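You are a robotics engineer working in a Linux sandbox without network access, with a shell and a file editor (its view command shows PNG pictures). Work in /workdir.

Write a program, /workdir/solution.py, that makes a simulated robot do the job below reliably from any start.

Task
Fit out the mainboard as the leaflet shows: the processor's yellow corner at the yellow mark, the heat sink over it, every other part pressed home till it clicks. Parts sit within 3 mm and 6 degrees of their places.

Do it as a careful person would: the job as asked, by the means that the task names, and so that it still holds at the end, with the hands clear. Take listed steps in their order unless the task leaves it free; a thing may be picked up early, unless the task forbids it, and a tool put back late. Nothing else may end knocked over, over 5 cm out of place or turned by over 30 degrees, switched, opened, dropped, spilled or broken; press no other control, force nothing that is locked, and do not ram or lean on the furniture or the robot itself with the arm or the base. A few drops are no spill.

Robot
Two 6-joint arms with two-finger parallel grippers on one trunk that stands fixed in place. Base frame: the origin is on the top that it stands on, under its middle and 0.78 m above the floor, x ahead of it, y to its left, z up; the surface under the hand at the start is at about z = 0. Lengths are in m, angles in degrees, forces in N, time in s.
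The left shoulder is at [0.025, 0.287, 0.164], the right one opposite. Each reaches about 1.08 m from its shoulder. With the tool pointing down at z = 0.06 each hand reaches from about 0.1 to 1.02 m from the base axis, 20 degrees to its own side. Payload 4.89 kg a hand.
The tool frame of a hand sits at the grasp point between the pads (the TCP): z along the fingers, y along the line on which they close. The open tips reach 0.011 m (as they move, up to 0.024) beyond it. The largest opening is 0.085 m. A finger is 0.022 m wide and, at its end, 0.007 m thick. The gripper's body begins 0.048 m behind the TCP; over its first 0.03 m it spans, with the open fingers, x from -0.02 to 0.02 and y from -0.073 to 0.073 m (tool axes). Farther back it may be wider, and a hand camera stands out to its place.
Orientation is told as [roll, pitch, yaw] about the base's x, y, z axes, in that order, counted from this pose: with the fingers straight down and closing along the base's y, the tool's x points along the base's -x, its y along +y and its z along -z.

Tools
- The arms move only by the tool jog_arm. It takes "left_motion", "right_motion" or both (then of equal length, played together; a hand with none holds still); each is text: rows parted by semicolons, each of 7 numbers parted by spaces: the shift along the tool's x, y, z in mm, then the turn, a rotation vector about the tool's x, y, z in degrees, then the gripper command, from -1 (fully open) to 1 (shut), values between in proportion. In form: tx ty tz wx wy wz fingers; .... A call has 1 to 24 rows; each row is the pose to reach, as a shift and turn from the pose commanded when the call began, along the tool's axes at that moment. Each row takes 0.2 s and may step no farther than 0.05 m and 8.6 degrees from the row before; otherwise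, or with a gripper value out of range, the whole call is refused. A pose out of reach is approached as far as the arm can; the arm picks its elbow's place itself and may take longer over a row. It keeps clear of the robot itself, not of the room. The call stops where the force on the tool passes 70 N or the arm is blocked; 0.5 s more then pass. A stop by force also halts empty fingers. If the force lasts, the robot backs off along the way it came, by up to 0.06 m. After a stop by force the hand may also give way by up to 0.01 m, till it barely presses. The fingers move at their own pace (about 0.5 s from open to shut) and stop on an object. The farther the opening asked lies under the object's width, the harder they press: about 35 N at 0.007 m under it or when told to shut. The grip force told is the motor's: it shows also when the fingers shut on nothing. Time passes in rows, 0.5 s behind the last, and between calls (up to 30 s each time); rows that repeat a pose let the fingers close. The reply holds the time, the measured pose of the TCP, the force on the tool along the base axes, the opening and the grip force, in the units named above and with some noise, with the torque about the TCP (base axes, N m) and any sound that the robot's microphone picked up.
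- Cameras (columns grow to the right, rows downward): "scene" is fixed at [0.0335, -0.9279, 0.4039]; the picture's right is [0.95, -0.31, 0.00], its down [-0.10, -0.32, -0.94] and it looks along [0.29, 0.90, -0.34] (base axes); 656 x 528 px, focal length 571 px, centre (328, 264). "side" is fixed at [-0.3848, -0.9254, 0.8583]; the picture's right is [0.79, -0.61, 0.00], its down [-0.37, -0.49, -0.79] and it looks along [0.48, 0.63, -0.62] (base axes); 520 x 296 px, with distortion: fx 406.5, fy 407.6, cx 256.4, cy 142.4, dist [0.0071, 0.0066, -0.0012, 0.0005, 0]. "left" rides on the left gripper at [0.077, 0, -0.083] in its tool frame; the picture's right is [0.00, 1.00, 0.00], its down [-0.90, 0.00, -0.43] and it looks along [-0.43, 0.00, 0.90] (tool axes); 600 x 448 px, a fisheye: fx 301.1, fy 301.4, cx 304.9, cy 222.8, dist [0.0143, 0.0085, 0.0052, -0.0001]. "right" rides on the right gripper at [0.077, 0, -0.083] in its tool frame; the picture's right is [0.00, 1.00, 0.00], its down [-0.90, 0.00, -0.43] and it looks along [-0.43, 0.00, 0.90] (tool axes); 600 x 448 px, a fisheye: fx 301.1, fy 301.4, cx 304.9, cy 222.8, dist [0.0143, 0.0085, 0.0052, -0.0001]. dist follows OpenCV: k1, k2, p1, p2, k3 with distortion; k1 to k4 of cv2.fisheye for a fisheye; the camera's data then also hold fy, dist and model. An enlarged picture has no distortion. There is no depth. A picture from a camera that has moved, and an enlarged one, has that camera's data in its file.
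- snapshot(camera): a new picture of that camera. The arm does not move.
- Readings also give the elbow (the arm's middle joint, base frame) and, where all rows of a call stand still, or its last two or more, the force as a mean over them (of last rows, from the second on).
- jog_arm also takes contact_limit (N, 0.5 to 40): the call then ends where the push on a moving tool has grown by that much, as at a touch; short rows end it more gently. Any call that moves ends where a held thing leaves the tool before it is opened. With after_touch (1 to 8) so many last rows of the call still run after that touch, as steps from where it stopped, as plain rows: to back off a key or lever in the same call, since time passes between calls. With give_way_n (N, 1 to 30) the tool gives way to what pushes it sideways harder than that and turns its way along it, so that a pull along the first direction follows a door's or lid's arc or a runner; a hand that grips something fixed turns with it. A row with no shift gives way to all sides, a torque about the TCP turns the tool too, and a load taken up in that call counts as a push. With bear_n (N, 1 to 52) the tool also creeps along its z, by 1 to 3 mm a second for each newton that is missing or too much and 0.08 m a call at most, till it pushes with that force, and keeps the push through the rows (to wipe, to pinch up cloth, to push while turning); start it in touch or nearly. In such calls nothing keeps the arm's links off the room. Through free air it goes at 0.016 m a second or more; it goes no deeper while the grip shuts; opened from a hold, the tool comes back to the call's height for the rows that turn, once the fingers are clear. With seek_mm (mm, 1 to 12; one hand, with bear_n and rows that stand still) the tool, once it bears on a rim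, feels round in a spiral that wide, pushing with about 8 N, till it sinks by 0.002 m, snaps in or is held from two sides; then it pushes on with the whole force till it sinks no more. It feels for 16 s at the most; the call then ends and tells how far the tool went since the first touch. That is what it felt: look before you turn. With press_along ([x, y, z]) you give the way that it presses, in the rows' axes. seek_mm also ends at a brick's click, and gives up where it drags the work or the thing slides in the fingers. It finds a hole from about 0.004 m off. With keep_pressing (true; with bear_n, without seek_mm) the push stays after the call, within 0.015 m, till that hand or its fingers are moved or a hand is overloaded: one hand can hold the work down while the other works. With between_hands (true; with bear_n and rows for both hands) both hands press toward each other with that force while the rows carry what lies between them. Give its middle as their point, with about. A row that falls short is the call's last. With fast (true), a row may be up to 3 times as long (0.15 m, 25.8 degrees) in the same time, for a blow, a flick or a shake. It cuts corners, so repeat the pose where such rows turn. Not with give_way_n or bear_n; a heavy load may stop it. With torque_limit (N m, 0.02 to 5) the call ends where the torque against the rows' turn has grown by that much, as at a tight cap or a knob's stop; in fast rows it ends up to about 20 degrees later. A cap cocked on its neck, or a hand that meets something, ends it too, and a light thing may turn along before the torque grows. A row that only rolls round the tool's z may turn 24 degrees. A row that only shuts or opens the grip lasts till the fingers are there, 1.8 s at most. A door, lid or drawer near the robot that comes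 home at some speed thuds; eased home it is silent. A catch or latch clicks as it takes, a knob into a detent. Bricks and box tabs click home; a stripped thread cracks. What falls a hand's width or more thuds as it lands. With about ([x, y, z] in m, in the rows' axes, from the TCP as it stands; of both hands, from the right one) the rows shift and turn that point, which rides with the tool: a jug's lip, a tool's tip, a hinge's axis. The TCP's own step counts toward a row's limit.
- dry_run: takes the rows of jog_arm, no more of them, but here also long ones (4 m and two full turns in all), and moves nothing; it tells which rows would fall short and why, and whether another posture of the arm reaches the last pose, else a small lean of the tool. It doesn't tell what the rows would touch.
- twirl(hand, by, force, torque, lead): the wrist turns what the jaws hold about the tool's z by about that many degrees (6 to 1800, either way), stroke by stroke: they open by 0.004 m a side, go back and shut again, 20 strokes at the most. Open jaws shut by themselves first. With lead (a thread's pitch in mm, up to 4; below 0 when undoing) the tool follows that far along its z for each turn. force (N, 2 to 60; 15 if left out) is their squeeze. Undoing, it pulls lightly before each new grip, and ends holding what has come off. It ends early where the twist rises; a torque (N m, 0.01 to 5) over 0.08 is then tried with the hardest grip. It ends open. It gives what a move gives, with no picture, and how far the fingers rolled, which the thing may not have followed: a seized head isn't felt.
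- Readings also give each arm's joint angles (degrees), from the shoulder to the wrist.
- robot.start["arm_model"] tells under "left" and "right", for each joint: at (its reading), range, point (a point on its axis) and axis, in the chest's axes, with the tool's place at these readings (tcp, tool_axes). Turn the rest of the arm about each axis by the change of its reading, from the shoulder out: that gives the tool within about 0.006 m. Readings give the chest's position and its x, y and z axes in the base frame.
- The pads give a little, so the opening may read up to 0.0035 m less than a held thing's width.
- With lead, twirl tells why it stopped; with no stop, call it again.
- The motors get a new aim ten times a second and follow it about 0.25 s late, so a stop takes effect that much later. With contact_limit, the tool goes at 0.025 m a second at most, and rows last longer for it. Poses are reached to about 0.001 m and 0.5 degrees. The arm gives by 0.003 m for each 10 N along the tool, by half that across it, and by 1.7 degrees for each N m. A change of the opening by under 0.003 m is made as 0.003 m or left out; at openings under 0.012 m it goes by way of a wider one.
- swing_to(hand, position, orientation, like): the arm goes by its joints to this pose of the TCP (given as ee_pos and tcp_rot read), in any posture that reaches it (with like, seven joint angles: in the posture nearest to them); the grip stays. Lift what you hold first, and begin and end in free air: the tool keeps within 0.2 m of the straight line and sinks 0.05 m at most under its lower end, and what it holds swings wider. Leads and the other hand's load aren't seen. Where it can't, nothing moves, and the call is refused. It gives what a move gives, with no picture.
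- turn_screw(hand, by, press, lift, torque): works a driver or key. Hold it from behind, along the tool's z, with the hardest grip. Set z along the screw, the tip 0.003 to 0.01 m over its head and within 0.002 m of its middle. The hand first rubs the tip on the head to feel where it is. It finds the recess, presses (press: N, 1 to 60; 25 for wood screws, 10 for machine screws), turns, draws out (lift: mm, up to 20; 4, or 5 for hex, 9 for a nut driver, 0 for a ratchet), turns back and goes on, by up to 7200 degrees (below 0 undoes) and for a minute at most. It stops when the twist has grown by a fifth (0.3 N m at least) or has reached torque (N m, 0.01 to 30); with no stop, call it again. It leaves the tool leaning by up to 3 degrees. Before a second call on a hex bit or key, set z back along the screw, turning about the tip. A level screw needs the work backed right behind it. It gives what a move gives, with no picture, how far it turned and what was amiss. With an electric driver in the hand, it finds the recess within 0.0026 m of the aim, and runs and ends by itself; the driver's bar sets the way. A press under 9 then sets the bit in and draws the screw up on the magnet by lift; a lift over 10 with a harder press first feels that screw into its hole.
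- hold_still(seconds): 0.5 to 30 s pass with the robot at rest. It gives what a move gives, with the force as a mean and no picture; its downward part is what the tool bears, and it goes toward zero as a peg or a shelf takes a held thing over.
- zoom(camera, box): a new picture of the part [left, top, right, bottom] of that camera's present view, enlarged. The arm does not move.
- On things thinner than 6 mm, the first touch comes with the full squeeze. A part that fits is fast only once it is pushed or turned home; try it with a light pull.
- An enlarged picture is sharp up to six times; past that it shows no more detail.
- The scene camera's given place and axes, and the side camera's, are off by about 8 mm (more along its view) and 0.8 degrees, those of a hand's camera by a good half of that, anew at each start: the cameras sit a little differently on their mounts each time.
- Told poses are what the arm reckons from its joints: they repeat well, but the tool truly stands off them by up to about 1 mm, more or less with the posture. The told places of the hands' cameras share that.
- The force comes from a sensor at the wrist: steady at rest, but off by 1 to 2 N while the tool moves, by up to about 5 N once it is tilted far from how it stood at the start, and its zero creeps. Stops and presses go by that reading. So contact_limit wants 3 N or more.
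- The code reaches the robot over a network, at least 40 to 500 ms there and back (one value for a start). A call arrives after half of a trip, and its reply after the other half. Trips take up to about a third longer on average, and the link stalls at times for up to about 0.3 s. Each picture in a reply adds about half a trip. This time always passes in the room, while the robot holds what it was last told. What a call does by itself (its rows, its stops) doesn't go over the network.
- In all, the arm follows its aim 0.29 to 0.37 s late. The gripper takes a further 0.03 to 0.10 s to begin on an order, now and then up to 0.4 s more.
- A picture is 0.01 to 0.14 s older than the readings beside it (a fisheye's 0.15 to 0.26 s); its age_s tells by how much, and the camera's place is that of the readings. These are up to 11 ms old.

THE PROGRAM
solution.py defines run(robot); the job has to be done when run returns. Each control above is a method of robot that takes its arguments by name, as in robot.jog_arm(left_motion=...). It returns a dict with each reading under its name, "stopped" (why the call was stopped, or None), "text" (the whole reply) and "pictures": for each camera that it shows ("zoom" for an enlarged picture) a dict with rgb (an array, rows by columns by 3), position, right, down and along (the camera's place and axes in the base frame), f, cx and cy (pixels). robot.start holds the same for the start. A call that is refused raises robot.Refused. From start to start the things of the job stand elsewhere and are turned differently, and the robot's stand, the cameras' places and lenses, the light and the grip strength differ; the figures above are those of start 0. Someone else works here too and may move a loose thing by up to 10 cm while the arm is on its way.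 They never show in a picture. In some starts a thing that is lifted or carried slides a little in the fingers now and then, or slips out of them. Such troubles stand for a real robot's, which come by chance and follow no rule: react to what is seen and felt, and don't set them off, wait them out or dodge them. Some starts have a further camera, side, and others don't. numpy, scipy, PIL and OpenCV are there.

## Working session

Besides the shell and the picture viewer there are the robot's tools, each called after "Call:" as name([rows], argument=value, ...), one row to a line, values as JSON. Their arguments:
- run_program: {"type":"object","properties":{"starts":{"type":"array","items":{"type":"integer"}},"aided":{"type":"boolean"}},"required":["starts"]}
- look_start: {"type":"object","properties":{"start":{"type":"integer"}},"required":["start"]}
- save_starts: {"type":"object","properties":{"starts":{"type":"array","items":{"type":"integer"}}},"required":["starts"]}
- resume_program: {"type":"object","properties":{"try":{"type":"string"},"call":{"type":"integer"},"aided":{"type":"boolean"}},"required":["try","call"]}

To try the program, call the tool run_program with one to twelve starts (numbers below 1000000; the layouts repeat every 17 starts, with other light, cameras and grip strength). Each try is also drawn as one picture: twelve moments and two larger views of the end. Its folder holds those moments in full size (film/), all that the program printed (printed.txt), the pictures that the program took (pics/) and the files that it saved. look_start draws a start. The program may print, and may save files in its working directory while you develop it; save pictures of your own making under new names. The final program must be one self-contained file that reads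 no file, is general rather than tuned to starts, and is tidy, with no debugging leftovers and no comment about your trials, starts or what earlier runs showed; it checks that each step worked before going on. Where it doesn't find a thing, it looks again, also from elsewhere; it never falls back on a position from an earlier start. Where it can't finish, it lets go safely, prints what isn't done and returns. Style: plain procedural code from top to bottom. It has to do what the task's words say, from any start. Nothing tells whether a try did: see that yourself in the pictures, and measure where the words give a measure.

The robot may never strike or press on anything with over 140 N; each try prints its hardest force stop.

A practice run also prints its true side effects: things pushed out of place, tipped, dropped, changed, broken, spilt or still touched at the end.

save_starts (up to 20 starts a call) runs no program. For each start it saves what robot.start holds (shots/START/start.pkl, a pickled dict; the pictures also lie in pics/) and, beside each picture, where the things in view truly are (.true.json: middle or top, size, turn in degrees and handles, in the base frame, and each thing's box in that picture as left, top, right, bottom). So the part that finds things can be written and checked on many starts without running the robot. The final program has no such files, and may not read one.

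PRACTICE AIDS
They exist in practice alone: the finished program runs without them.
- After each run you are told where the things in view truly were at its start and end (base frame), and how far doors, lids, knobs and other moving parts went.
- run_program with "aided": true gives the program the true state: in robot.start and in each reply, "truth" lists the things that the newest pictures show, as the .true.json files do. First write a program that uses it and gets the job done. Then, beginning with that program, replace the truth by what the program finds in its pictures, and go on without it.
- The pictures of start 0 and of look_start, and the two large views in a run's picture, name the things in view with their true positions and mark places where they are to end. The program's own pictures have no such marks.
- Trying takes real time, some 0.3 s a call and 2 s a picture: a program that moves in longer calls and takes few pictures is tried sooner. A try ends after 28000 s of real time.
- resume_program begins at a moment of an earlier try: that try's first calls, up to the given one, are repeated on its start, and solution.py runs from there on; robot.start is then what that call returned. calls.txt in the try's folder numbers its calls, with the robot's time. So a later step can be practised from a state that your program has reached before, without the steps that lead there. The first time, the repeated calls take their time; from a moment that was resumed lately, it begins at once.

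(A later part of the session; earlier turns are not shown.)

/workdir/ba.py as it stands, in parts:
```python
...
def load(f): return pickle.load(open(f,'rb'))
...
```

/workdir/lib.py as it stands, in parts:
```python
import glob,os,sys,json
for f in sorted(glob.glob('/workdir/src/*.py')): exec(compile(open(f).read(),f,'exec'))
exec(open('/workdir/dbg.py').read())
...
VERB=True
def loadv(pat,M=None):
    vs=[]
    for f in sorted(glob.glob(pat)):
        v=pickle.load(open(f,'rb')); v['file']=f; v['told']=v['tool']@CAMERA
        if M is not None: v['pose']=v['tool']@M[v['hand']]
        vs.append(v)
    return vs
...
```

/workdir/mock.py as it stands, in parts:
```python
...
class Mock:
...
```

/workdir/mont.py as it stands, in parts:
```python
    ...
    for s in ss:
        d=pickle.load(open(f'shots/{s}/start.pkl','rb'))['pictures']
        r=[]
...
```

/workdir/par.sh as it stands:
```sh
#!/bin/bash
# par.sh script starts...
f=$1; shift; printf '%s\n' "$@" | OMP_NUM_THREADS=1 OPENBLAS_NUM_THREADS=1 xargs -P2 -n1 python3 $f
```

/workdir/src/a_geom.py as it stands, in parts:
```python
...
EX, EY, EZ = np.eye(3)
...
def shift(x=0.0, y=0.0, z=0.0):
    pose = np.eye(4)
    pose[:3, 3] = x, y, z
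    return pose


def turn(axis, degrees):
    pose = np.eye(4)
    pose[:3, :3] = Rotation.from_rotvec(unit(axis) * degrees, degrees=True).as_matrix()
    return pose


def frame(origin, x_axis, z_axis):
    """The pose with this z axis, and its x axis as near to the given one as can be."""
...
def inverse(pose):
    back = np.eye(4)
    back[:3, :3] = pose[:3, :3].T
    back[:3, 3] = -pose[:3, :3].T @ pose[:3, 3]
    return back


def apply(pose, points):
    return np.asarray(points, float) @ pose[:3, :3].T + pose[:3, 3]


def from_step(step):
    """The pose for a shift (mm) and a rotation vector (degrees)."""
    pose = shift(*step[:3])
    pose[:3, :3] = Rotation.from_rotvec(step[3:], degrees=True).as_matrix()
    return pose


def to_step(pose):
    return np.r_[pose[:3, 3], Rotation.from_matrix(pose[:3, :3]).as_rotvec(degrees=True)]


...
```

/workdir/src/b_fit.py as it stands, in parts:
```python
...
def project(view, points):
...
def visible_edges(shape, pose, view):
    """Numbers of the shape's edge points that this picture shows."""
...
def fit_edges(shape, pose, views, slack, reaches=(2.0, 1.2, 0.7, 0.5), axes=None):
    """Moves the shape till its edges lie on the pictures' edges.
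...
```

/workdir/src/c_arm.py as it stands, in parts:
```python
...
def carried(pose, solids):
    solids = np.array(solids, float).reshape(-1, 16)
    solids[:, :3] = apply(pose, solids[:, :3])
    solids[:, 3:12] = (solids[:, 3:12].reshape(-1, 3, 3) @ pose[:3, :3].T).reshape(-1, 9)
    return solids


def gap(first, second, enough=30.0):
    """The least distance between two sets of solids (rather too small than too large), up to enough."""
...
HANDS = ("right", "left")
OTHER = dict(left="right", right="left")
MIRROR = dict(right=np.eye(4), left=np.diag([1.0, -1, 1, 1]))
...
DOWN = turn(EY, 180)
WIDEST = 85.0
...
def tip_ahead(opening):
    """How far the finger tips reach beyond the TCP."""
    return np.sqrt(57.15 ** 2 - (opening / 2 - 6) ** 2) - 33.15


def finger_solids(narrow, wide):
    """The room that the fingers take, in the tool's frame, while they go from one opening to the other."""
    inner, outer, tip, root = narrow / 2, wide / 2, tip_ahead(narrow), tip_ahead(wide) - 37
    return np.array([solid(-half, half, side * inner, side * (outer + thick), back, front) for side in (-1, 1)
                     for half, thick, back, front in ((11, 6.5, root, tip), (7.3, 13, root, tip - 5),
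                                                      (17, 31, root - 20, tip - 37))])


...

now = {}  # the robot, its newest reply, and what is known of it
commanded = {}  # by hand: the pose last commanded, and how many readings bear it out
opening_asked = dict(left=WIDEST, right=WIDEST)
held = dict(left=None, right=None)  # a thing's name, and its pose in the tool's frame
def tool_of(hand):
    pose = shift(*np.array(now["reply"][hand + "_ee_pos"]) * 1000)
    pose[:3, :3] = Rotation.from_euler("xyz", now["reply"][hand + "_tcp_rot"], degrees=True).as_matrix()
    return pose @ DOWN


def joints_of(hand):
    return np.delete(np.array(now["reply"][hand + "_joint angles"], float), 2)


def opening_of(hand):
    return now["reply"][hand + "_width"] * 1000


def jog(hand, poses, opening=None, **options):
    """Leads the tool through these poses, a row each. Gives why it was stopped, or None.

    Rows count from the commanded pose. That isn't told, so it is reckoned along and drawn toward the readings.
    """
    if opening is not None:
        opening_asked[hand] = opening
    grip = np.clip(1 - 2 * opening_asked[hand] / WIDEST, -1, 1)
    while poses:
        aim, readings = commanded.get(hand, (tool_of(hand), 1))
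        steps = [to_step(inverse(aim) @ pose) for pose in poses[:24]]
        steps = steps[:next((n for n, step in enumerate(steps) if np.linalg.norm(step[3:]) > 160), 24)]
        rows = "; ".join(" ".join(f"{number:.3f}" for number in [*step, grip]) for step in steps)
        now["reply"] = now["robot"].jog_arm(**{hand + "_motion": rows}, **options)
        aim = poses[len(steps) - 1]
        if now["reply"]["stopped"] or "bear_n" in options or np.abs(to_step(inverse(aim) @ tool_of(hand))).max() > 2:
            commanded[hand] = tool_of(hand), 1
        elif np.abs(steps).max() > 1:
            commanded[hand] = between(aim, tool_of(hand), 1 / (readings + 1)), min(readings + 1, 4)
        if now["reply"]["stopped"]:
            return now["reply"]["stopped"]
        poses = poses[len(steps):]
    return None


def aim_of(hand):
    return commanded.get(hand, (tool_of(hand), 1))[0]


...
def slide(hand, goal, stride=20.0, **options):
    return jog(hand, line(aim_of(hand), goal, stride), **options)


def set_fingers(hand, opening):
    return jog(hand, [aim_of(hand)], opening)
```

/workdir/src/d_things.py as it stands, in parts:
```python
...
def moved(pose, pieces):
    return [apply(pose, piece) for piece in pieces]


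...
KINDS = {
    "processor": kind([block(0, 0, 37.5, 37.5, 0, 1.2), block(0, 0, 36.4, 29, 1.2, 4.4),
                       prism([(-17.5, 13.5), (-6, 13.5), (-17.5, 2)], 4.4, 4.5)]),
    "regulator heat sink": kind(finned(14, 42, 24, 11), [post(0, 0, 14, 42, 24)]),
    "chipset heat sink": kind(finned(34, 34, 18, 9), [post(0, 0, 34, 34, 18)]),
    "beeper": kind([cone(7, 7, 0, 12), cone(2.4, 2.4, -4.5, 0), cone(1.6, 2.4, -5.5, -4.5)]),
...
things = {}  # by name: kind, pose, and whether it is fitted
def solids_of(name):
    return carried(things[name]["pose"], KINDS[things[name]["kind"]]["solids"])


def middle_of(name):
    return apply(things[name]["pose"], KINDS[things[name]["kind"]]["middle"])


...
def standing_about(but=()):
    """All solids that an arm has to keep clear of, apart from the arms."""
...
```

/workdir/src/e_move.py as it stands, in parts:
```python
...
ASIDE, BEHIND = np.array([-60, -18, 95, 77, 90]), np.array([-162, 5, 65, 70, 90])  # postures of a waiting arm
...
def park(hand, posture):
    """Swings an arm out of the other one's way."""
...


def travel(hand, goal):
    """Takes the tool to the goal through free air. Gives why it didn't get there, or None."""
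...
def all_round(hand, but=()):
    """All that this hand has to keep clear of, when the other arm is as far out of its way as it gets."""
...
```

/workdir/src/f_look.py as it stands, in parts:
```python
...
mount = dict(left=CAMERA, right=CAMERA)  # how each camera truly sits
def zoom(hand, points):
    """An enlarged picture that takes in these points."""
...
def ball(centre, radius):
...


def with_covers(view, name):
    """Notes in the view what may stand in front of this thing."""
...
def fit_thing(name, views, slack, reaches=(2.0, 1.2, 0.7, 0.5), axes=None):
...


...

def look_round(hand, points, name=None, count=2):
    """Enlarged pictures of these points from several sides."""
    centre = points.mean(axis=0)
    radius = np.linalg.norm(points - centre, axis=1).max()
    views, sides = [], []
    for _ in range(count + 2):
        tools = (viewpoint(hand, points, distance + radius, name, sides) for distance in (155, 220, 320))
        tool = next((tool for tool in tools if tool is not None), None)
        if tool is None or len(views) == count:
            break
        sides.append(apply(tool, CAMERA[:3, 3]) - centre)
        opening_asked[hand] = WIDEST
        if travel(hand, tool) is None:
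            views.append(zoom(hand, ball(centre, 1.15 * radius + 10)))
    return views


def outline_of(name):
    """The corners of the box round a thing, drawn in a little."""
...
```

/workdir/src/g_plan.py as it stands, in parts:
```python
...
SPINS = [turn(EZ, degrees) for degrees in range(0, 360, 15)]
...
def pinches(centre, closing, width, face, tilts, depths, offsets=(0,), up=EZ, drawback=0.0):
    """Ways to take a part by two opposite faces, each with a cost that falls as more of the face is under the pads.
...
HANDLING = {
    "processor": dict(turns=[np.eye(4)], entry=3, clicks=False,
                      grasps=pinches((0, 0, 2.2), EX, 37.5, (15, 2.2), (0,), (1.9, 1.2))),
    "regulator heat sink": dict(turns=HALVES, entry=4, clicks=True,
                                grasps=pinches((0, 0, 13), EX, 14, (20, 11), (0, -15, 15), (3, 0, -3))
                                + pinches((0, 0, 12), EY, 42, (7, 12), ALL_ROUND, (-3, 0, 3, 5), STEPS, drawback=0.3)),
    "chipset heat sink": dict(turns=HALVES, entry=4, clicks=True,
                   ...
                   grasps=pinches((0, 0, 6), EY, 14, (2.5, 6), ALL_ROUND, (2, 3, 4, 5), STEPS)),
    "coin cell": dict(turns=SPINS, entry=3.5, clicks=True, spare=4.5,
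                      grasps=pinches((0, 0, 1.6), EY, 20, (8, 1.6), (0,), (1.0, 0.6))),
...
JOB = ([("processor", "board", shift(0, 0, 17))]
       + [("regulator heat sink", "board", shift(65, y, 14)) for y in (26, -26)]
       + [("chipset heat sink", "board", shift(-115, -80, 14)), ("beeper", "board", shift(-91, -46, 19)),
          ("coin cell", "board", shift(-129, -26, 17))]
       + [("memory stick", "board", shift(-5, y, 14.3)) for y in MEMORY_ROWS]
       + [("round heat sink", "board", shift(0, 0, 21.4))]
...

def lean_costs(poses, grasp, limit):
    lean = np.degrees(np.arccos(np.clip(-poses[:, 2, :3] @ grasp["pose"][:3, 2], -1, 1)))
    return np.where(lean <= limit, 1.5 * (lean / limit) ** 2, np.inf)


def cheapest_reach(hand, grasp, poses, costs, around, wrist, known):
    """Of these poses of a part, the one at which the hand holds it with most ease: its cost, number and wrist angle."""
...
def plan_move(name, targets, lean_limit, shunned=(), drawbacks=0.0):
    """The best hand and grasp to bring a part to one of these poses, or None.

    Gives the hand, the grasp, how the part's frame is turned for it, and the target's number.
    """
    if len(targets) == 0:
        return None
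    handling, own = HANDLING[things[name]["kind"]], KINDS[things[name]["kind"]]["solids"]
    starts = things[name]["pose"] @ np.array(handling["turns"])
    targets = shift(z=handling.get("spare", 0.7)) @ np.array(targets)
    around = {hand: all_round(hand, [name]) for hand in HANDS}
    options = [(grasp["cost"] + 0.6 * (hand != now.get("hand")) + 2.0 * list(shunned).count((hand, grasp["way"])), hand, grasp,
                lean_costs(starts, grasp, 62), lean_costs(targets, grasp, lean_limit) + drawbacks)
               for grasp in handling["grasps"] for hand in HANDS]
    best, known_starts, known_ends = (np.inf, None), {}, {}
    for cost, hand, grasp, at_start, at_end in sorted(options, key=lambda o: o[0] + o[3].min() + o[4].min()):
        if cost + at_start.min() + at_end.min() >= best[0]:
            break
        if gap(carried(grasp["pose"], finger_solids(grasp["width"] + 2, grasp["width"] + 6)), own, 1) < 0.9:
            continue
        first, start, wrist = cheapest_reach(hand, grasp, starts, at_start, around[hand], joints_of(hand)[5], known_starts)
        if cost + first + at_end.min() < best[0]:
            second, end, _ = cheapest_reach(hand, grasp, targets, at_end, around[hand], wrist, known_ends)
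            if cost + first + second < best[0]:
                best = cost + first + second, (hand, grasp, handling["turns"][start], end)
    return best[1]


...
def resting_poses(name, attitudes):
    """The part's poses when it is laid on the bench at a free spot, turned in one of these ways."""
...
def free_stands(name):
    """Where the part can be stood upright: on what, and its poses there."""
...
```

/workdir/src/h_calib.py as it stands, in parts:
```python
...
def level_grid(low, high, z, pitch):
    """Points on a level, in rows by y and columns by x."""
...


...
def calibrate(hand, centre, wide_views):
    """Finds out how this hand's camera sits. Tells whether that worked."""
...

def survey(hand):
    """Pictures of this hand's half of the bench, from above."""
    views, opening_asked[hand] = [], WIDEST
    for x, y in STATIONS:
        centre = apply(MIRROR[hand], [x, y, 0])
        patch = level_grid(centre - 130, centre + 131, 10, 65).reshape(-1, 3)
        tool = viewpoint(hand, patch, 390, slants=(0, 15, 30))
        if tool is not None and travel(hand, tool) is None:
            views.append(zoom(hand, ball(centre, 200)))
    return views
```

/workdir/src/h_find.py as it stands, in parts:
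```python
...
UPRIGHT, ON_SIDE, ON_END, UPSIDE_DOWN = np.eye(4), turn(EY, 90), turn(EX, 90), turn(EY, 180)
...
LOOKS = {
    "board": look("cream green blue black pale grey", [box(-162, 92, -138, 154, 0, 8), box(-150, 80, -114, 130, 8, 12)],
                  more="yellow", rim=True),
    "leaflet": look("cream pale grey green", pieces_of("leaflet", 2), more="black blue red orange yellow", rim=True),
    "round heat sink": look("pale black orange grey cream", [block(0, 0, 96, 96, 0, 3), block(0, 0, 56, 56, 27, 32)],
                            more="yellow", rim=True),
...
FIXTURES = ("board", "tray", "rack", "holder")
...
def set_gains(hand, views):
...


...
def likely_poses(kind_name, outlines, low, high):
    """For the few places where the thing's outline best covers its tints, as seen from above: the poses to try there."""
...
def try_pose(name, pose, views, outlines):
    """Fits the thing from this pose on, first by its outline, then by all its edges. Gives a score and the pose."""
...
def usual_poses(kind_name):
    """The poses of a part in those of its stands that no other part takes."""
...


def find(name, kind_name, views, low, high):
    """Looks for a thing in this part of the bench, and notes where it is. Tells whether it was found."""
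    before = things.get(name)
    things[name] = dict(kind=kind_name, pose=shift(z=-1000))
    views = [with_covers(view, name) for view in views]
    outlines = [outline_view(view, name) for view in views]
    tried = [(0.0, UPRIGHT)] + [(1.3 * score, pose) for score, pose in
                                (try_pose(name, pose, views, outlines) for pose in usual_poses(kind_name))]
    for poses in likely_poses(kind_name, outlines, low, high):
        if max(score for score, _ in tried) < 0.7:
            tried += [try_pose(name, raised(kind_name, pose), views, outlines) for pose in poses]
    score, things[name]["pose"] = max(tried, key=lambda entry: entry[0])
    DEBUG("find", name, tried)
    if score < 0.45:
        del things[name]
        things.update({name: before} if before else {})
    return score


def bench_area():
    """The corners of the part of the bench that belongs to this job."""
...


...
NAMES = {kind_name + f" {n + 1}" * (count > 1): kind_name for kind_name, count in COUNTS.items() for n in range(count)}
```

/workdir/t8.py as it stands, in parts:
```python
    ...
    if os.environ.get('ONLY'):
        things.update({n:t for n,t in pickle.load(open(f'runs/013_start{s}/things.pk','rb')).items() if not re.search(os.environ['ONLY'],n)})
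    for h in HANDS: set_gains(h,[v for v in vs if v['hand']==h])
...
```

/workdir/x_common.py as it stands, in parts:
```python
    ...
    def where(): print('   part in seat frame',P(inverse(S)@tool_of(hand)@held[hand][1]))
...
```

```bash
cd /workdir && python3 - <<'E'
s=open('src/c_arm.py').read()
s=s.replace('''        aim = poses[len(steps) - 1]
''','''        now["clicks"] += "heard: snap" in now["reply"]["text"]
        aim = poses[len(steps) - 1]
''')
s=s.replace('''now = {}  # the robot, its newest reply, and what is known of it''','''now = dict(clicks=0)  # the robot, its newest reply, the hand at work, and how many clicks have been heard''')
open('src/c_arm.py','w').write(s)

s=open('src/g_plan.py').read()
s=s.replace('''def lean_costs(poses, grasp, limit):
    lean = np.degrees(np.arccos(np.clip(-poses[:, 2, :3] @ grasp["pose"][:3, 2], -1, 1)))
    return np.where(lean <= limit, 1.5 * (lean / limit) ** 2, np.inf)
''','''def lean_costs(poses, grasp, limit, low_camera):
    """For each pose of a part, what it costs that the tool leans, and that its camera is on the low side."""
    lean = np.degrees(np.arccos(np.clip(-poses[:, 2, :3] @ grasp["pose"][:3, 2], -1, 1)))
    dip = np.maximum(0, -poses[:, 2, :3] @ grasp["pose"][:3, 0])
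    return np.where(lean <= limit, 1.5 * (lean / limit) ** 2 + low_camera * dip, np.inf)
''')
s=s.replace('lean_costs(starts, grasp, 62), lean_costs(targets, grasp, lean_limit) + drawbacks','lean_costs(starts, grasp, 62, 0.2), lean_costs(targets, grasp, lean_limit, 1.5) + drawbacks')
s=s.replace('''pinches((0, 0, 13), EX, 14, (20, 11), (0, -15, 15), (3, 0, -3))''','''pinches((0, 0, 13), EX, 14, (20, 11), (0, -15, 15), (3, 0, -3))
                                + pinches((0, 0, 12), EX, 14, (20, 11), range(30, 331, 15), (-10, -5, 0), drawback=0.5)''')
open('src/g_plan.py','w').write(s)

s=open('src/h_find.py').read()
s=s.replace('''    tried = [(0.0, UPRIGHT)] + [(1.3 * score, pose) for score, pose in
                                (try_pose(name, pose, views, outlines) for pose in usual_poses(kind_name))]
    for poses in likely_poses(kind_name, outlines, low, high):
        if max(score for score, _ in tried) < 0.7:
''','''    tried = [(1.3 * score, pose) for score, pose in (try_pose(name, pose, views, outlines) for pose in usual_poses(kind_name))]
    sure = max([0.0] + [score for score, _ in tried]) > 0.9
    tried.append(try_pose(name, before["pose"], views, outlines) if before else (0.0, UPRIGHT))
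    for number, poses in enumerate([] if sure else likely_poses(kind_name, outlines, low, high)):
        if number == 0 or max(score for score, _ in tried) < 0.7:
''')
s=s.replace('''    if score < 0.45:
        del things[name]
        things.update({name: before} if before else {})
    return score
''','''    if score < 0.45:
        del things[name]
        things.update({name: before} if before else {})
    return score >= 0.45
''')
open('src/h_find.py','w').write(s)
E
cat > src/i_handle.py <<'E'


# ---------------------------------------------------------------- handling one part


def widest_opening(tool, width, around, spares=(14, 10, 7, 4.5)):
    """How far the fingers can open round a part without coming nearer to other things than need be."""
    rooms = [gap(carried(tool, finger_solids(width, min(WIDEST, width + spare))), around, 2.5) for spare in spares]
    return min(WIDEST, width + next(spare for spare, room in zip(spares, rooms) if room > rooms[-1] - 0.1))


def back_off(hand, distance=45.0):
    return slide(hand, aim_of(hand) @ shift(z=-distance), 15)


def rise(hand, height):
    return slide(hand, shift(z=height) @ aim_of(hand), 8)


def close_up(hand, name):
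    return zoom(hand, ball(middle_of(name), 1.15 * KINDS[things[name]["kind"]]["radius"] + 4))


def take(name, hand, grasp):
    """Picks a part up. Gives what went wrong, or None."""
    tool = things[name]["pose"] @ grasp["pose"]
    opening_asked[hand] = widest_opening(tool, grasp["width"], standing_about([name]))
    trouble = travel(hand, tool @ shift(z=-45))
    if trouble:
        return trouble
    view = close_up(hand, name)
    pose, score = fit_thing(name, [view], (0.7, 0.7, 0.4, 0.5, 0.5, 1), axes=shift(*middle_of(name)))
    DEBUG("pre", name, view, pose, score)
    if score < 0.22:
        return "not where it was"
    things[name]["pose"] = pose
    tool = pose @ grasp["pose"]
    if slide(hand, tool, 15, contact_limit=7):
        if to_step(inverse(tool) @ tool_of(hand))[2] < -2.5:
            DEBUG("blocked", hand)
            back_off(hand)
            return "something in the way"
        rise(hand, 0.7)
    DEBUG("down", hand)
    set_fingers(hand, 0)
    DEBUG("shut", hand)
    if not -3 < opening_of(hand) - grasp["width"] < 2 or opening_of(hand) < 0.6:
        set_fingers(hand, widest_opening(tool, max(grasp["width"], opening_of(hand)), standing_about([name])))
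        back_off(hand)
        return "missed"
    off = to_step(inverse(tool_of(hand)) @ tool)
    held[hand] = name, from_step(off * [1, 0, 1, 0, 1, 0]) @ inverse(grasp["pose"])
    now["grip"] = opening_of(hand)
    trouble = rise(hand, 25)
    DEBUG("lifted", hand)
    return trouble


def still_holds(hand):
    """Tells whether the part is in the fingers. If it has slipped out, it is taken to lie below them."""
    if held[hand] and opening_of(hand) < max(0.5 * now["grip"], now["grip"] - 8):
        name = held[hand][0]
        things[name]["pose"], held[hand] = tool_of(hand) @ held[hand][1], None
        things[name]["pose"][2, 3] -= middle_of(name)[2] - 12
        DEBUG("lost", hand)
    return held[hand] is not None


def see_in_hand(hand):
    """Brings what is known of the held part's place in the fingers up to date. Gives how well it was seen."""
    name, tool = held[hand][0], tool_of(hand)
    pads = tool @ shift(z=15)
    before = things[name]["pose"] = tool @ held[hand][1]
    views, fits = [with_covers(close_up(hand, name), name)], []
    for down, swing in ((0, 0), (3, 0), (6, 0), (0, 7), (0, -7), (3, 7), (3, -7)):
        start = shift(z=-down) @ pads @ turn(EY, swing) @ inverse(pads) @ before
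        pose, score = fit_edges(KINDS[things[name]["kind"]]["shape"], start, views, (0.5, 0.15, 0.7, 0.5, 2, 0.5), axes=pads)
        fits.append((score * (0.85 if down or swing else 1), pose))
    score, pose = max(fits, key=lambda fit: fit[0])
    DEBUG("hand", name, views[0], pose, score)
    things[name]["pose"] = pose
    held[hand] = name, inverse(tool) @ pose
    return score


def see_fixture(hand, fixture, spot):
    """The fixture's pose as the hand sees it from where it is, or None if it isn't there."""
    view = zoom(hand, ball(spot, 65))
    pose, score = fit_thing(fixture, [view], (1, 1, 0.4, 0.1, 0.1, 0.3), axes=shift(*spot))
    DEBUG("seat", fixture, view, pose, score)
    return pose if score > 0.2 else None


def press(hand, force, **options):
    """Pushes straight down."""
    jog(hand, [aim_of(hand)] * 5, bear_n=force, press_along=[float(n) for n in -tool_of(hand)[2, :3]], **options)
    DEBUG("press", hand)


def ease_sideways(hand):
    """Moves the tool the way that it is pushed from the side."""
    force = np.array(now["reply"][hand + "_wrist_force"])
    jog(hand, [shift(*np.clip(0.15 * force[:2], -1.2, 1.2)) @ aim_of(hand)])


def press_home(hand):
    """Presses harder each time, till it clicks. Tells whether it did."""
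    clicks = now["clicks"]
    for force in (33, 42, 50):
        press(hand, force)
        if now["clicks"] > clicks:
            return True
        ease_sideways(hand)
    return False


def let_go(hand):
    name, tool = held[hand][0], tool_of(hand)
    things[name]["pose"] = tool @ held[hand][1]
    held[hand] = None
    set_fingers(hand, widest_opening(tool, opening_of(hand), standing_about([name]), (10, 7, 4.5)))
    DEBUG("open", hand)
    back_off(hand)


def put(hand, fixture, place, home=False):
    """Sets the held part down at its place on a fixture or on the bench; with home, presses it till it clicks.

    Gives what went wrong, or None.
    """
    name = held[hand][0]
    handling = HANDLING[things[name]["kind"]]
    entry, seat = handling["entry"], things[fixture]["pose"] @ place if fixture else place
    trouble = travel(hand, shift(z=entry + 12) @ seat @ inverse(held[hand][1]))
    if not still_holds(hand) or trouble:
        return trouble or "slipped out"
    see_in_hand(hand)
    if fixture:
        pose = see_fixture(hand, fixture, seat[:3, 3])
        if pose is None:
            things[fixture]["doubtful"] = True
            return "its place isn't where it was"
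        seat = pose @ place
    tool = seat @ inverse(held[hand][1])
    clicks = now["clicks"]
    trouble = slide(hand, shift(z=entry + 4) @ tool, contact_limit=7)
    if trouble:
        return trouble
    slide(hand, shift(z=-2.5) @ tool, 3, contact_limit=5)
    DEBUG("touch", hand, seat)
    if fixture and (tool_of(hand) - tool)[2, 3] > handling.get("short", 1.0):
        press(hand, 9)
        DEBUG("light", hand, seat)
        if (tool_of(hand) - tool)[2, 3] > max(entry - 1, handling.get("short", 1.0)):
            press(hand, 10, seek_mm=3)
            DEBUG("sought", hand, seat)
    proud = (tool_of(hand) - tool)[2, 3]
    if proud > (max(entry - 1, handling.get("short", 1.0)) if fixture else 5) and now["clicks"] == clicks:
        rise(hand, 15)
        return "doesn't go in"
    if home and now["clicks"] == clicks and "short" not in handling:
        press_home(hand)
        DEBUG("pressed", hand, seat)
    let_go(hand)
    things[name]["clicked"] = now["clicks"] > clicks
    return None


def carry(name, plan, fixture, places, home=False):
    """Moves a part as planned; if that fails, it is put back. Gives what went wrong, or None."""
    hand, grasp, spin, number = plan
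    origin = things[name]["pose"] = things[name]["pose"] @ spin
    trouble = take(name, hand, grasp)
    if still_holds(hand):
        trouble = trouble or put(hand, fixture, places[number], home)
    for place in [origin] + resting_poses(name, [shift(*-origin[:3, 3]) @ origin])[::3] if still_holds(hand) else []:
        if still_holds(hand):
            DEBUG("note", "putting back", trouble)
            put(hand, None, place)
    if still_holds(hand):
        slide(hand, shift(z=-middle_of(name)[2]) @ aim_of(hand), contact_limit=5)
        let_go(hand)
    return trouble


def push_in(name):
    """Presses a part that lies in its seat home, with the shut finger tips. Tells whether it clicked."""
    form = KINDS[things[name]["kind"]]
    top = form.get("top", form["middle"][2] + form["size"][2] / 2 - 0.1)
    tips = dict(pose=shift(z=top) @ DOWN @ shift(z=-tip_ahead(0)), width=0, way=None)
    poses = shift(*things[name]["pose"][:3, 3]) @ np.array(SPINS)
    for hand in (now["hand"], OTHER[now["hand"]]):
        number = cheapest_reach(hand, tips, shift(z=1.5) @ poses, np.zeros(len(poses)), all_round(hand, [name]),
                                joints_of(hand)[5], {})[1]
        opening_asked[hand] = 0
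        if number is not None and travel(hand, shift(z=12) @ poses[number] @ tips["pose"]) is None:
            clicks = now["clicks"]
            slide(hand, shift(z=-3) @ poses[number] @ tips["pose"], 5, contact_limit=5)
            DEBUG("tips", hand)
            clicked = now["clicks"] > clicks or press_home(hand)
            back_off(hand)
            return clicked
    return False
E
sed -i 's/entry=3.5, clicks=True, spare=4.5,/entry=3.5, clicks=True, short=4.5,/; s/handling.get("spare", 0.7)/handling.get("short", 0.7)/' src/g_plan.py
cat > src/j_job.py <<'E'


# ---------------------------------------------------------------- keeping track of things

fitted = {}  # by a part's name: its step of the job


def nearer_hand(point):
    return now["hand"] if abs(point[1]) < 130 else "left" if point[1] > 0 else "right"


def find_all(views, names):
    """Looks for these things all over the bench; for those still missing once more, when the rest is known."""
    missing = list(names)
    for _ in range(2):
        missing = [name for name in missing if not find(name, NAMES[name], views, *bench_area())]
    return missing


def look_over_bench():
    """Gets to know the cameras and the bench. Gives the names of the things that weren't found."""
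    views = {hand: survey(hand) for hand in HANDS}
    for hand in HANDS:
        set_gains(hand, views[hand])
    both = views["right"] + views["left"]
    find_all(both, ["board", "leaflet"])
    if "board" in things:
        centre = apply(things["board"]["pose"], [-40, 0, 12])
        for hand in HANDS[::-1]:
            if not calibrate(hand, centre, views[hand]):
                calibrate(hand, centre + [-15, 10, 0], views[hand])
    for view in both:
        view["pose"] = view["tool"] @ mount[view["hand"]]
        DEBUG("save", "sur", view)
    things.clear()
    missing = find_all(both, NAMES)
    return missing and find_all(survey("right", 70) + survey("left", 70), missing)


def look_closely(name):
    """Looks at a thing from two sides, where it is taken to be. Tells whether it is there, or close by."""
    centre, radius = middle_of(name), KINDS[NAMES[name]]["radius"]
    hand = nearer_hand(centre)
    views = look_round(hand, outline_of(name), name) or look_round(OTHER[hand], outline_of(name), name)
    found = bool(views) and find(name, NAMES[name], views, centre - 1.5 * radius - 25, centre + 1.5 * radius + 25)
    DEBUG("close", name, views)
    return found and np.linalg.norm(middle_of(name) - centre) < 0.4 * radius + 10


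def locate(name):
    """Makes sure of where a thing is. If it isn't there, looks round about, then all over the bench."""
    for attempt in range(4):
        if name in things and look_closely(name):
            return True
        DEBUG("note", "searching", name, attempt)
        if name in things and attempt < 2:
            centre = middle_of(name) * [1, 1, 0]
            patch = level_grid(centre - 90, centre + 91, 10, 45).reshape(-1, 3)
            if find(name, NAMES[name], look_round(nearer_hand(centre), patch, name, 3, 230), centre - 200, centre + 200):
                continue
        things.pop(name, None)
        find_all(survey("right", 35 * attempt) + survey("left", 35 * attempt), [name])
    return False


def seat_offset(name, step):
    """How the part stands off its seat, in the seat's frame, where it is turned as near to it as it may be."""
    kind_name, fixture, place = step
    off = inverse(things[fixture]["pose"] @ place) @ things[name]["pose"]
    if HANDLING[kind_name]["turns"] is SPINS:
        return to_step(frame(off[:3, 3], EX, off[:3, 2]))
    return min((to_step(off @ other) for other in HANDLING[kind_name]["turns"]), key=lambda step: np.linalg.norm(step[3:]))


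def see_seated(name, step):
    """Looks at a part that has been set on its seat. Gives by how much it stands proud, or None if it isn't in it."""
    hand = now["hand"]
    views = look_round(hand, outline_of(name), name)
    pose, score = fit_thing(name, views, (1, 1, 1.5, 2, 2, 2), (3, 2, 1.2, 0.7, 0.5), shift(*middle_of(name)))
    DEBUG("seated", name, views, pose, score)
    things[name]["pose"] = pose
    off = seat_offset(name, step)
    DEBUG("note", "offset", off)
    if score < 0.2 or np.hypot(*off[:2]) > 2.2 or off[2] > HANDLING[step[0]]["entry"] + 1 or np.linalg.norm(off[3:]) > 12:
        return None
    return off[2] + np.radians(np.hypot(*off[3:5])) * 10


# ---------------------------------------------------------------- deciding what to do next


def level_attitude(name):
    """How the part would lie on the bare bench: on the face that is lowest now."""
    up = things[name]["pose"][2, :3]
    return max((UPRIGHT, UPSIDE_DOWN, ON_SIDE, inverse(ON_SIDE), ON_END, inverse(ON_END)) if HANDLING[NAMES[name]]["turns"]
               is not SPINS else (UPRIGHT, UPSIDE_DOWN, turn(np.cross(up * [1, 1, 0], EZ) + 1e-6, 90)), key=lambda a: a[2, :3] @ up)


def loose_near(solids, within, but):
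    """The names of the loose parts that come this near to some solids, the nearest first."""
    gaps = {name: gap(solids, solids_of(name), within) for name in things
            if NAMES[name] in HANDLING and name not in fitted and name not in but}
    return sorted((name for name in gaps if gaps[name] < within), key=gaps.get)


def on_the_way(name, fixture, seats, moves, shunned):
    """The first of so many moves that take the part to its seat: a plan, the fixture and the places on it."""
    if moves == 1:
        plan = plan_move(name, things[fixture]["pose"] @ seats, 22, shunned)
        return plan and (plan, fixture, seats)
    before, lying = things[name]["pose"], level_attitude(name)
    others = [a for a in LOOKS[NAMES[name]]["attitudes"] if a[2, 2] > -0.5 and abs(a[2, :3] @ lying[2, :3]) < 0.5]
    stand, places = free_stands(name) if moves == 2 else (None, resting_poses(name, [lying] + others))
    poses = np.array([things[stand]["pose"] @ place if stand else place for place in places]).reshape(-1, 4, 4)
    drawbacks = np.zeros(len(poses))
    for _ in range(6):
        plan = plan_move(name, poses, 72, shunned, drawbacks)
        if plan is None:
            break
        things[name]["pose"] = poses[plan[3]]
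        onward = on_the_way(name, fixture, seats, moves - 1, ())
        things[name]["pose"] = before
        if onward:
            return plan, stand, places
        apart = np.abs(poses @ np.array(HANDLING[NAMES[name]]["turns"])[:, None] - poses[plan[3]])
        drawbacks += 2.0 * (apart[..., :3, :3].max(axis=(2, 3)).min(axis=0) < 0.1) + 2.0 * (apart[0, :, :3, 3].max(axis=1) < 30)
    return None


def clear_away(name, spared=()):
    """Moves a part out of the way: to its stand if that can be done, else to a free spot. Tells whether it did."""
    if not locate(name):
        return False
    for other in lying_on(name):
        if other not in spared:
            return clear_away(other, [*spared, name])
    stand, places = free_stands(name)
    plan = None
    if stand and level_attitude(name) is not UPRIGHT:
        plan = plan_move(name, [things[stand]["pose"] @ place for place in places], 72)
    if plan is None:
        stand, places = None, resting_poses(name, [level_attitude(name)])
        plan = plan_move(name, places, 72)
    DEBUG("plan", name, plan, stand, places)
    return plan is not None and carry(name, plan, stand, places) is None and locate(name)


def lying_on(name):
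    return [other for other in loose_near(solids_of(name), 1.0, [name]) if middle_of(other)[2] > middle_of(name)[2] + 2]


def in_the_way(name, fixture, seats):
    """The loose parts that may be what keeps this one from being moved."""
    own = KINDS[NAMES[name]]["solids"]
    stand, places = HANDLING[NAMES[name]].get("stands", (None, []))
    at_stands = [carried(things[stand]["pose"] @ place, own) for place in places if level_attitude(name) is not UPRIGHT]
    return loose_near(np.vstack([solids_of(name), carried(things[fixture]["pose"] @ seats[0], own)] + at_stands), 30, [name])


def finish_seating(name, step):
    """Sees to it that a part that has been set on its seat is right home. Tells whether it is."""
    clicks = HANDLING[step[0]]["clicks"]
    for _ in range(3):
        proud = see_seated(name, step)
        if proud is None or not clicks or things[name].get("clicked"):
            return proud is not None and proud < 1.6
        things[name]["clicked"] = push_in(name)
    return False


def do_step(step):
    """Brings a part of this step's kind to its seat, by as many moves as it takes. Tells whether it is home."""
    kind_name, fixture, place = step
    seats = place @ np.array(HANDLING[kind_name]["turns"])
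    spare = [name for name in NAMES if NAMES[name] == kind_name and name not in fitted]
    shunned = {name: [] for name in spare}
    for _ in range(14):
        name = min(spare, key=lambda name: (name not in things, len(shunned[name]) // 2,
                                            name in things and -things[name]["pose"][2, 2].round()))
        for other in [other for other in FIXTURES if other in things and things[other].pop("doubtful", False)]:
            locate(other)
        if not locate(name):
            spare.remove(name)
            if not spare:
                return False
            continue
        if any(clear_away(other, [name]) for other in lying_on(name)):
            continue
        move = next(filter(None, (on_the_way(name, fixture, seats, moves, shunned[name]) for moves in (1, 2, 3))), None)
        if move is None:
            DEBUG("note", "no move", name)
            shunned[name].append(None)
            any(clear_away(other) for other in in_the_way(name, fixture, seats))
            continue
        DEBUG("plan", name, *move)
        trouble = carry(name, *move, home=move[1] == fixture and HANDLING[kind_name]["clicks"])
        if trouble:
            DEBUG("note", "TROUBLE", name, trouble)
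            shunned[name].append((move[0][0], move[0][1]["way"]))
        elif move[1] == fixture and finish_seating(name, step):
            fitted[name] = step
            return True
    return False


def run(robot):
    now.update(robot=robot, reply=robot.start, hand=None)
    missing = look_over_bench()
    DEBUG("note", "missing", missing)
    undone = list(JOB)
    while undone and "board" in things and do_step(undone[0]):
        DEBUG("note", "DONE", undone[0][0])
        undone.pop(0)
    for hand in HANDS:
        opening_asked[hand] = WIDEST
        park(hand, ASIDE)
    print("Not done: " + ", ".join(step[0] for step in undone) if undone else "All parts are fitted.")
E
python3 - <<'E'
s=open('/workdir/src/h_calib.py').read()
s=s.replace('''def survey(hand):
    """Pictures of this hand's half of the bench, from above."""''','''def survey(hand, aside=0):
    """Pictures of this hand's half of the bench, from above; from points that lie so much aside of the usual ones."""''')
s=s.replace("centre = apply(MIRROR[hand], [x, y, 0])","centre = apply(MIRROR[hand], [x - aside / 2, y + aside, 0])")
open('/workdir/src/h_calib.py','w').write(s)
s=open('/workdir/src/f_look.py').read()
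s=s.replace('''def look_round(hand, points, name=None, count=2):''','''def look_round(hand, points, name=None, count=2, nearest=155):''')
s=s.replace("for distance in (155, 220, 320))","for distance in nearest + np.array([0, 65, 165]))")
open('/workdir/src/f_look.py','w').write(s)
E
cat > dbg.py <<'E'

# ==== DEV ONLY
import pickle,time,re,os
np.set_printoptions(suppress=True,precision=2,linewidth=200)
def overlay(view,items,scale=1,gain=1.3):
    im=(255*(view['rgb'][:,:,::-1]/255.)**(1/gain)).astype('u1'); im=cv2.resize(im,None,fx=scale,fy=scale,interpolation=cv2.INTER_CUBIC)
    for it in items:
        shape,pose=it[:2]; col=it[2] if len(it)>2 else (255,0,255)
        for u in project(view,apply(pose,shape['points'][visible_edges(shape,pose,view)])):
            u=(u+.5)*scale-.5; cv2.circle(im,(int(u[0]*16),int(u[1]*16)),12,col,-1,cv2.LINE_AA,4)
    return im
def save(tag,v):
    d={k:x for k,x in v.items() if k not in('edges','tints','rgb')}; d['jpg']=cv2.imencode('.jpg',v['rgb'][:,:,::-1],[1,97])[1]
    d['things']={n:dict(t) for n,t in things.items()}; d['held']=dict(held); d['gains']=dict(gains)
    pickle.dump(d,open(tag+'.pkl','wb'))
def keep(tag,view,items=()):
    save(tag,view); cv2.imwrite(tag+'.jpg',overlay(view,items))
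def P(T): return to_step(T)
COUNT=[0]; PLAIN=('mount','fingers','note'); LASTFIND=[None]; SEEN=set()
def log(*a):
    with open('log.txt','a') as f: print(f"[{now['reply']['clock']:.0f}]",*[round(float(x),2) if isinstance(x,float) else x for x in a],file=f)
def short(n): return n.replace(' heat sink','').replace('memory ','').replace('push ','').replace(' ','')
def DEBUG(tag,*a):
    r=now['reply']
    if tag=='save': COUNT[0]+=1; save(f'{COUNT[0]:03d}_{a[0]}',a[1])
    elif tag in PLAIN:
        log(tag,*a)
        if a and isinstance(a[0],str) and a[0] in('DONE','missing'):
            pickle.dump(dict(things=things,mount=mount,gains=gains,fitted=fitted,now={k:v for k,v in now.items() if k not in('robot','reply')},clock=r['clock'],cpu=time.process_time()),open(f'state{len(fitted):02d}.pk','wb'))
    elif tag=='find':
        LASTFIND[0]=sorted([round(float(t[0]),2) for t in a[1]],reverse=True)[:3]
        if LASTFIND[0][0]<.55: log('find',a[0],LASTFIND[0])
    elif tag=='close':
        name,views=a; COUNT[0]+=1; f=f"{COUNT[0]:03d}_close_{short(name)}"; T=things[name]['pose']
        log(f,len(views),LASTFIND[0],'at',middle_of(name).round(1),'up',T[:3,2],'x',T[:3,0])
        for k,v in enumerate(views): v['name']=name; keep(f+'ab'[k],v,[(KINDS[NAMES[name]]['shape'],T)])
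    elif tag=='plan':
        name,plan,fx,places=a
        log('== PLAN',name,*((plan[0],plan[1]['way'],'cost %.2f'%plan[1]['cost'],'to',fx,P(places[plan[3]]).round(0)) if plan else ('NONE',)),'cpu %.0f'%time.process_time())
    elif len(a)==4:
        name,view,pose,score=a; COUNT[0]+=1; f=f"{COUNT[0]:03d}_{tag}_{short(name)}"
        log(f,'moved',P(shift(*-middle_of(name))@pose@inverse(things[name]['pose'])@shift(*middle_of(name))).round(1),'score %.2f'%score)
        for k,v in enumerate(view if isinstance(view,list) else [view]):
            v['name']=name; v['fitted']=pose; keep(f+'ab'[k],v,[(KINDS[things[name]['kind']]['shape'],pose)])
    else:
        hand=a[0]; heard=[l for l in r['text'].split('\n') if l.startswith('heard')]; st=r.get('stopped') or ''
        st='touch' if 'changed by as much' in st else st[:160]
        log(tag,tool_of(hand)[:3,3].round(1),'F',np.array(r[hand+'_wrist_force']),'w %.1f'%opening_of(hand),*heard,st,P(inverse(a[1])@tool_of(hand)@held[hand][1]).round(1) if len(a)>1 and held[hand] else "")
        if tag in('sought','lost'): log('   TEXT:',' | '.join(l for l in r['text'].split('\n') if not re.match(r'(left_|right_|chest|clock)',l))[:400])
_jog=jog
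def jog(hand,poses,opening=None,**o):
    st=_jog(hand,poses,opening,**o); t=now['reply']['text']
    if st and 'contact_limit' not in o or ('heard' in t and 'snap' not in t): log('!! jog',hand,st,[l for l in t.split('\n') if l.startswith('heard')],tool_of(hand)[:3,3].round(0))
    return st
E
python3 - <<'E'
s=open('/workdir/lib.py').read()
s=s.replace("v=pickle.load(open(f,'rb')); v['file']=f;","v=pickle.load(open(f,'rb')); v['file']=f\n        if 'jpg' in v: v['rgb']=np.ascontiguousarray(cv2.imdecode(v.pop('jpg'),1)[:,:,::-1])\n       ")
open('/workdir/lib.py','w').write(s)
E
./mk.sh dbg.py; grep -n "def loadv" -A7 lib.py; cat t3.py | head -30; ls shots/1
```

```text
7:def loadv(pat,M=None):
8-    vs=[]
9-    for f in sorted(glob.glob(pat)):
10-        v=pickle.load(open(f,'rb')); v['file']=f
11-        if 'jpg' in v: v['rgb']=np.ascontiguousarray(cv2.imdecode(v.pop('jpg'),1)[:,:,::-1])
12-        v['told']=v['tool']@CAMERA
13-        if M is not None: v['pose']=v['tool']@M[v['hand']]
14-        vs.append(v)
import time,pickle,sys
exec(open('solution.py').read()); exec(open('mock.py').read())
def zoom(hand,points): now['robot'].pics+=1; T=tool_of(hand); print('  ',hand,(T@CAMERA)[:3,3].round(0),(T@CAMERA)[:3,2].round(2),joints_of(hand).round(0)); return {}
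def fit_mount(*a): return None
def save(*a): pass
m=Mock(pickle.load(open(f'shots/{sys.argv[1]}/start.pkl','rb'))); t0=time.time(); run(m); print(m.rows,m.calls,m.pics,m.r['clock'],time.time()-t0)
pics
start.pkl
```

```bash
cd /workdir && cat > t10.py <<'E'
import time,pickle,sys,glob
for f in sorted(glob.glob('/workdir/src/*.py')): exec(compile(open(f).read(),f,'exec'))
exec(open('mock.py').read()); np.set_printoptions(suppress=True,precision=2,linewidth=200)
s=int(sys.argv[1]); OUT=[]; G=[None]
def short(n): return n.replace(' heat sink','').replace('memory ','').replace('push ','').replace(' ','')
def DEBUG(tag,*a):
    if tag=='plan':
        name,plan,fx,places=a; OUT.append(f"{short(name)}>{fx and fx[:4]}"+(f"({plan[0][0]}{plan[1]['way'][1]})" if plan else '(NONE)')); G[0]=plan and plan[1]
    elif tag=='note' and a[0] in('TROUBLE','no move','putting back'): OUT.append('!!'+str(a))
def zoom(hand,points): now['robot'].pics+=1; return {}
def fit_thing(name,*a,**k): return things[name]['pose'],1.0
def see_in_hand(hand): things[held[hand][0]]['pose']=tool_of(hand)@held[hand][1]
def find(*a): return True
def press(hand,*a,**k): now['clicks']+=1
def look_over_bench(): things.update(pickle.load(open(f'runs/013_start{s}/things.pk','rb'))); now['hand']='right'; return []
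_o=opening_of
def opening_of(hand): return max(_o(hand),G[0]['width'] if G[0] and opening_asked[hand]==0 else 0)
_s=slide
def slide(hand,goal,stride=20,**o): return _s(hand,shift(z=2.5)@goal if stride==3 else goal,stride,**o)
_l=look_round
def look_round(hand,points,name=None,count=2,*a):
    v=_l(hand,points,name,count,*a)
    if len(v)<count: OUT.append(f'[{len(v)} views {name} {hand}]')
    return v
m=Mock(pickle.load(open(f'shots/{s}/start.pkl','rb'))); t0=time.time(); run(m); print(s,'calls',m.calls,'pics',m.pics,'clock %.0f cpu %.0f'%(m.r['clock'],time.time()-t0),' '.join(o for o in OUT if '>boar' not in o and '>roun' not in o))
E
time ./par.sh t10.py 0 1 2 3
```

```text
Not done: beeper, coin cell, memory stick, memory stick, memory stick, memory stick, round heat sink, push pin, push pin, push pin, push pin, fan, blue card, yellow card
0 calls 114 pics 58 clock 259 cpu 135 regulator1>None(l-60) regulator2>None(r45) !!('no move', 'beeper') !!('no move', 'beeper') !!('no move', 'beeper') !!('no move', 'beeper') !!('no move', 'beeper') !!('no move', 'beeper') !!('no move', 'beeper') !!('no move', 'beeper') !!('no move', 'beeper') !!('no move', 'beeper') !!('no move', 'beeper') !!('no move', 'beeper') !!('no move', 'beeper') !!('no move', 'beeper')
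Not done: beeper, coin cell, memory stick, memory stick, memory stick, memory stick, round heat sink, push pin, push pin, push pin, push pin, fan, blue card, yellow card
1 calls 122 pics 61 clock 267 cpu 148 regulator1>None(r-60) regulator2>None(r-90) regulator2>None(r60) !!('no move', 'beeper') !!('no move', 'beeper') !!('no move', 'beeper') !!('no move', 'beeper') !!('no move', 'beeper') !!('no move', 'beeper') !!('no move', 'beeper') !!('no move', 'beeper') !!('no move', 'beeper') !!('no move', 'beeper') !!('no move', 'beeper') !!('no move', 'beeper') !!('no move', 'beeper') !!('no move', 'beeper')
All parts are fitted.
3 calls 383 pics 147 clock 834 cpu 55 regulator1>None(l-60) beeper>None(l-105) beeper>tray(r-45) pin1>tray(r60) pin2>tray(r60) pin3>tray(l60) pin4>tray(r-60) bluecard>hold(l60) yellowcard>None(l100) yellowcard>hold(l30)
Not done: beeper, coin cell, memory stick, memory stick, memory stick, memory stick, round heat sink, push pin, push pin, push pin, push pin, fan, blue card, yellow card
2 calls 109 pics 58 clock 227 cpu 139 regulator1>None(r60) regulator2>None(r60) !!('no move', 'beeper') !!('no move', 'beeper') !!('no move', 'beeper') !!('no move', 'beeper') !!('no move', 'beeper') !!('no move', 'beeper') !!('no move', 'beeper') !!('no move', 'beeper') !!('no move', 'beeper') !!('no move', 'beeper') !!('no move', 'beeper') !!('no move', 'beeper') !!('no move', 'beeper') !!('no move', 'beeper')
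real	4m36.924s
user	7m59.089s
sys	0m0.340s
```

```bash
cd /workdir && cat > t11.py <<'E'
exec(open('lib.py').read()); exec(open('mock.py').read()); VERB=False
for s in (0,1,2,3):
    things.clear(); things.update(pickle.load(open(f'runs/013_start{s}/things.pk','rb'))); st=pickle.load(open(f'shots/{s}/start.pkl','rb')); now.update(reply=st,hand='right')
    T=things['beeper']['pose']; print(s,middle_of('beeper'),T[:3,2],'lowest',apply(T,KINDS['beeper']['shape']['corners'])[:,2].min())
    for n in things:
        if NAMES[n] in HANDLING and 'stick' not in n: print('    ',n,middle_of(n).round(0),things[n]['pose'][:3,2],'lowest %.1f'%apply(things[n]['pose'],KINDS[NAMES[n]]['shape']['corners'])[:,2].min()) if s<2 else 0
E
python3 t11.py
```

```text
0 [ 634.97 -314.16    5.18] [ 0.92 -0.31  0.26] lowest -2.395626274342404
     round heat sink [ 526. -254.   16.] [-0.01 -0.    1.  ] lowest -1.5
     yellow card [295. 385.   6.] [-0.04 -1.    0.02] lowest -0.6
     fan [ 490. -386.    7.] [-0.   -0.04  1.  ] lowest -2.0
     chipset heat sink [ 308. -399.   14.] [-0.1  -0.09  0.99] lowest 2.2
     regulator heat sink 1 [ 334. -264.   14.] [ 1.   -0.04 -0.02] lowest 6.4
     regulator heat sink 2 [ 340. -170.   12.] [ 0.18 -0.9   0.4 ] lowest -0.4
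     processor [ 287. -215.   18.] [-0.09 -0.02  1.  ] lowest 13.8
     push pin 1 [ 371. -452.    6.] [0.38 0.92 0.04] lowest -1.1
     push pin 2 [ 509. -156.    5.] [ 0.56  0.83 -0.01] lowest -1.9
     push pin 3 [ 449. -173.    5.] [-0.89 -0.45 -0.04] lowest -2.1
     push pin 4 [ 210. -437.    5.] [-0.53  0.84  0.11] lowest -1.7
     coin cell [ 289. -272.   17.] [-0.12 -0.09  0.99] lowest 14.4
     beeper [ 635. -314.    5.] [ 0.92 -0.31  0.26] lowest -2.4
     blue card [493. 292.  39.] [-0.04 -0.    1.  ] lowest 4.3
1 [ 213.96 -200.96    6.7 ] [ 1.   -0.07  0.06] lowest -0.4561453328824898
     round heat sink [ 480. -250.   17.] [-0. -0.  1.] lowest -0.5
     blue card [385. 417.   6.] [-0.97 -0.23  0.02] lowest 0.3
     yellow card [229. 411.   6.] [ 0.91  0.41 -0.01] lowest -0.2
     fan [ 554. -406.    7.] [ 0.   -0.05  1.  ] lowest -1.5
     chipset heat sink [ 147. -237.   10.] [-0.    0.03  1.  ] lowest 0.4
     regulator heat sink 1 [ 378. -187.   13.] [-0.5  -0.81  0.3 ] lowest -0.9
     regulator heat sink 2 [ 361. -356.   14.] [-0.7   0.71 -0.1 ] lowest 5.9
     processor [ 280. -222.   17.] [0.01 0.01 1.  ] lowest 14.5
     push pin 1 [530. -39.   6.] [ 0.46 -0.89 -0.04] lowest -1.6
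     push pin 2 [531.  76.   6.] [-0.96  0.29 -0.01] lowest -0.7
     push pin 3 [ 374. -466.    6.] [ 0.74 -0.67  0.  ] lowest -0.6
     push pin 4 [197. -70.   6.] [0.19 0.98 0.08] lowest -0.6
     coin cell [ 280. -280.   17.] [-0.05 -0.13  0.99] lowest 14.2
     beeper [ 214. -201.    7.] [ 1.   -0.07  0.06] lowest -0.5
2 [ 528.18 -126.62    3.36] [-0.97 -0.24 -0.05] lowest -4.073833497803855
3 [ 166.73 -375.47    8.76] [-0.92 -0.38  0.08] lowest 1.531529173438095
```

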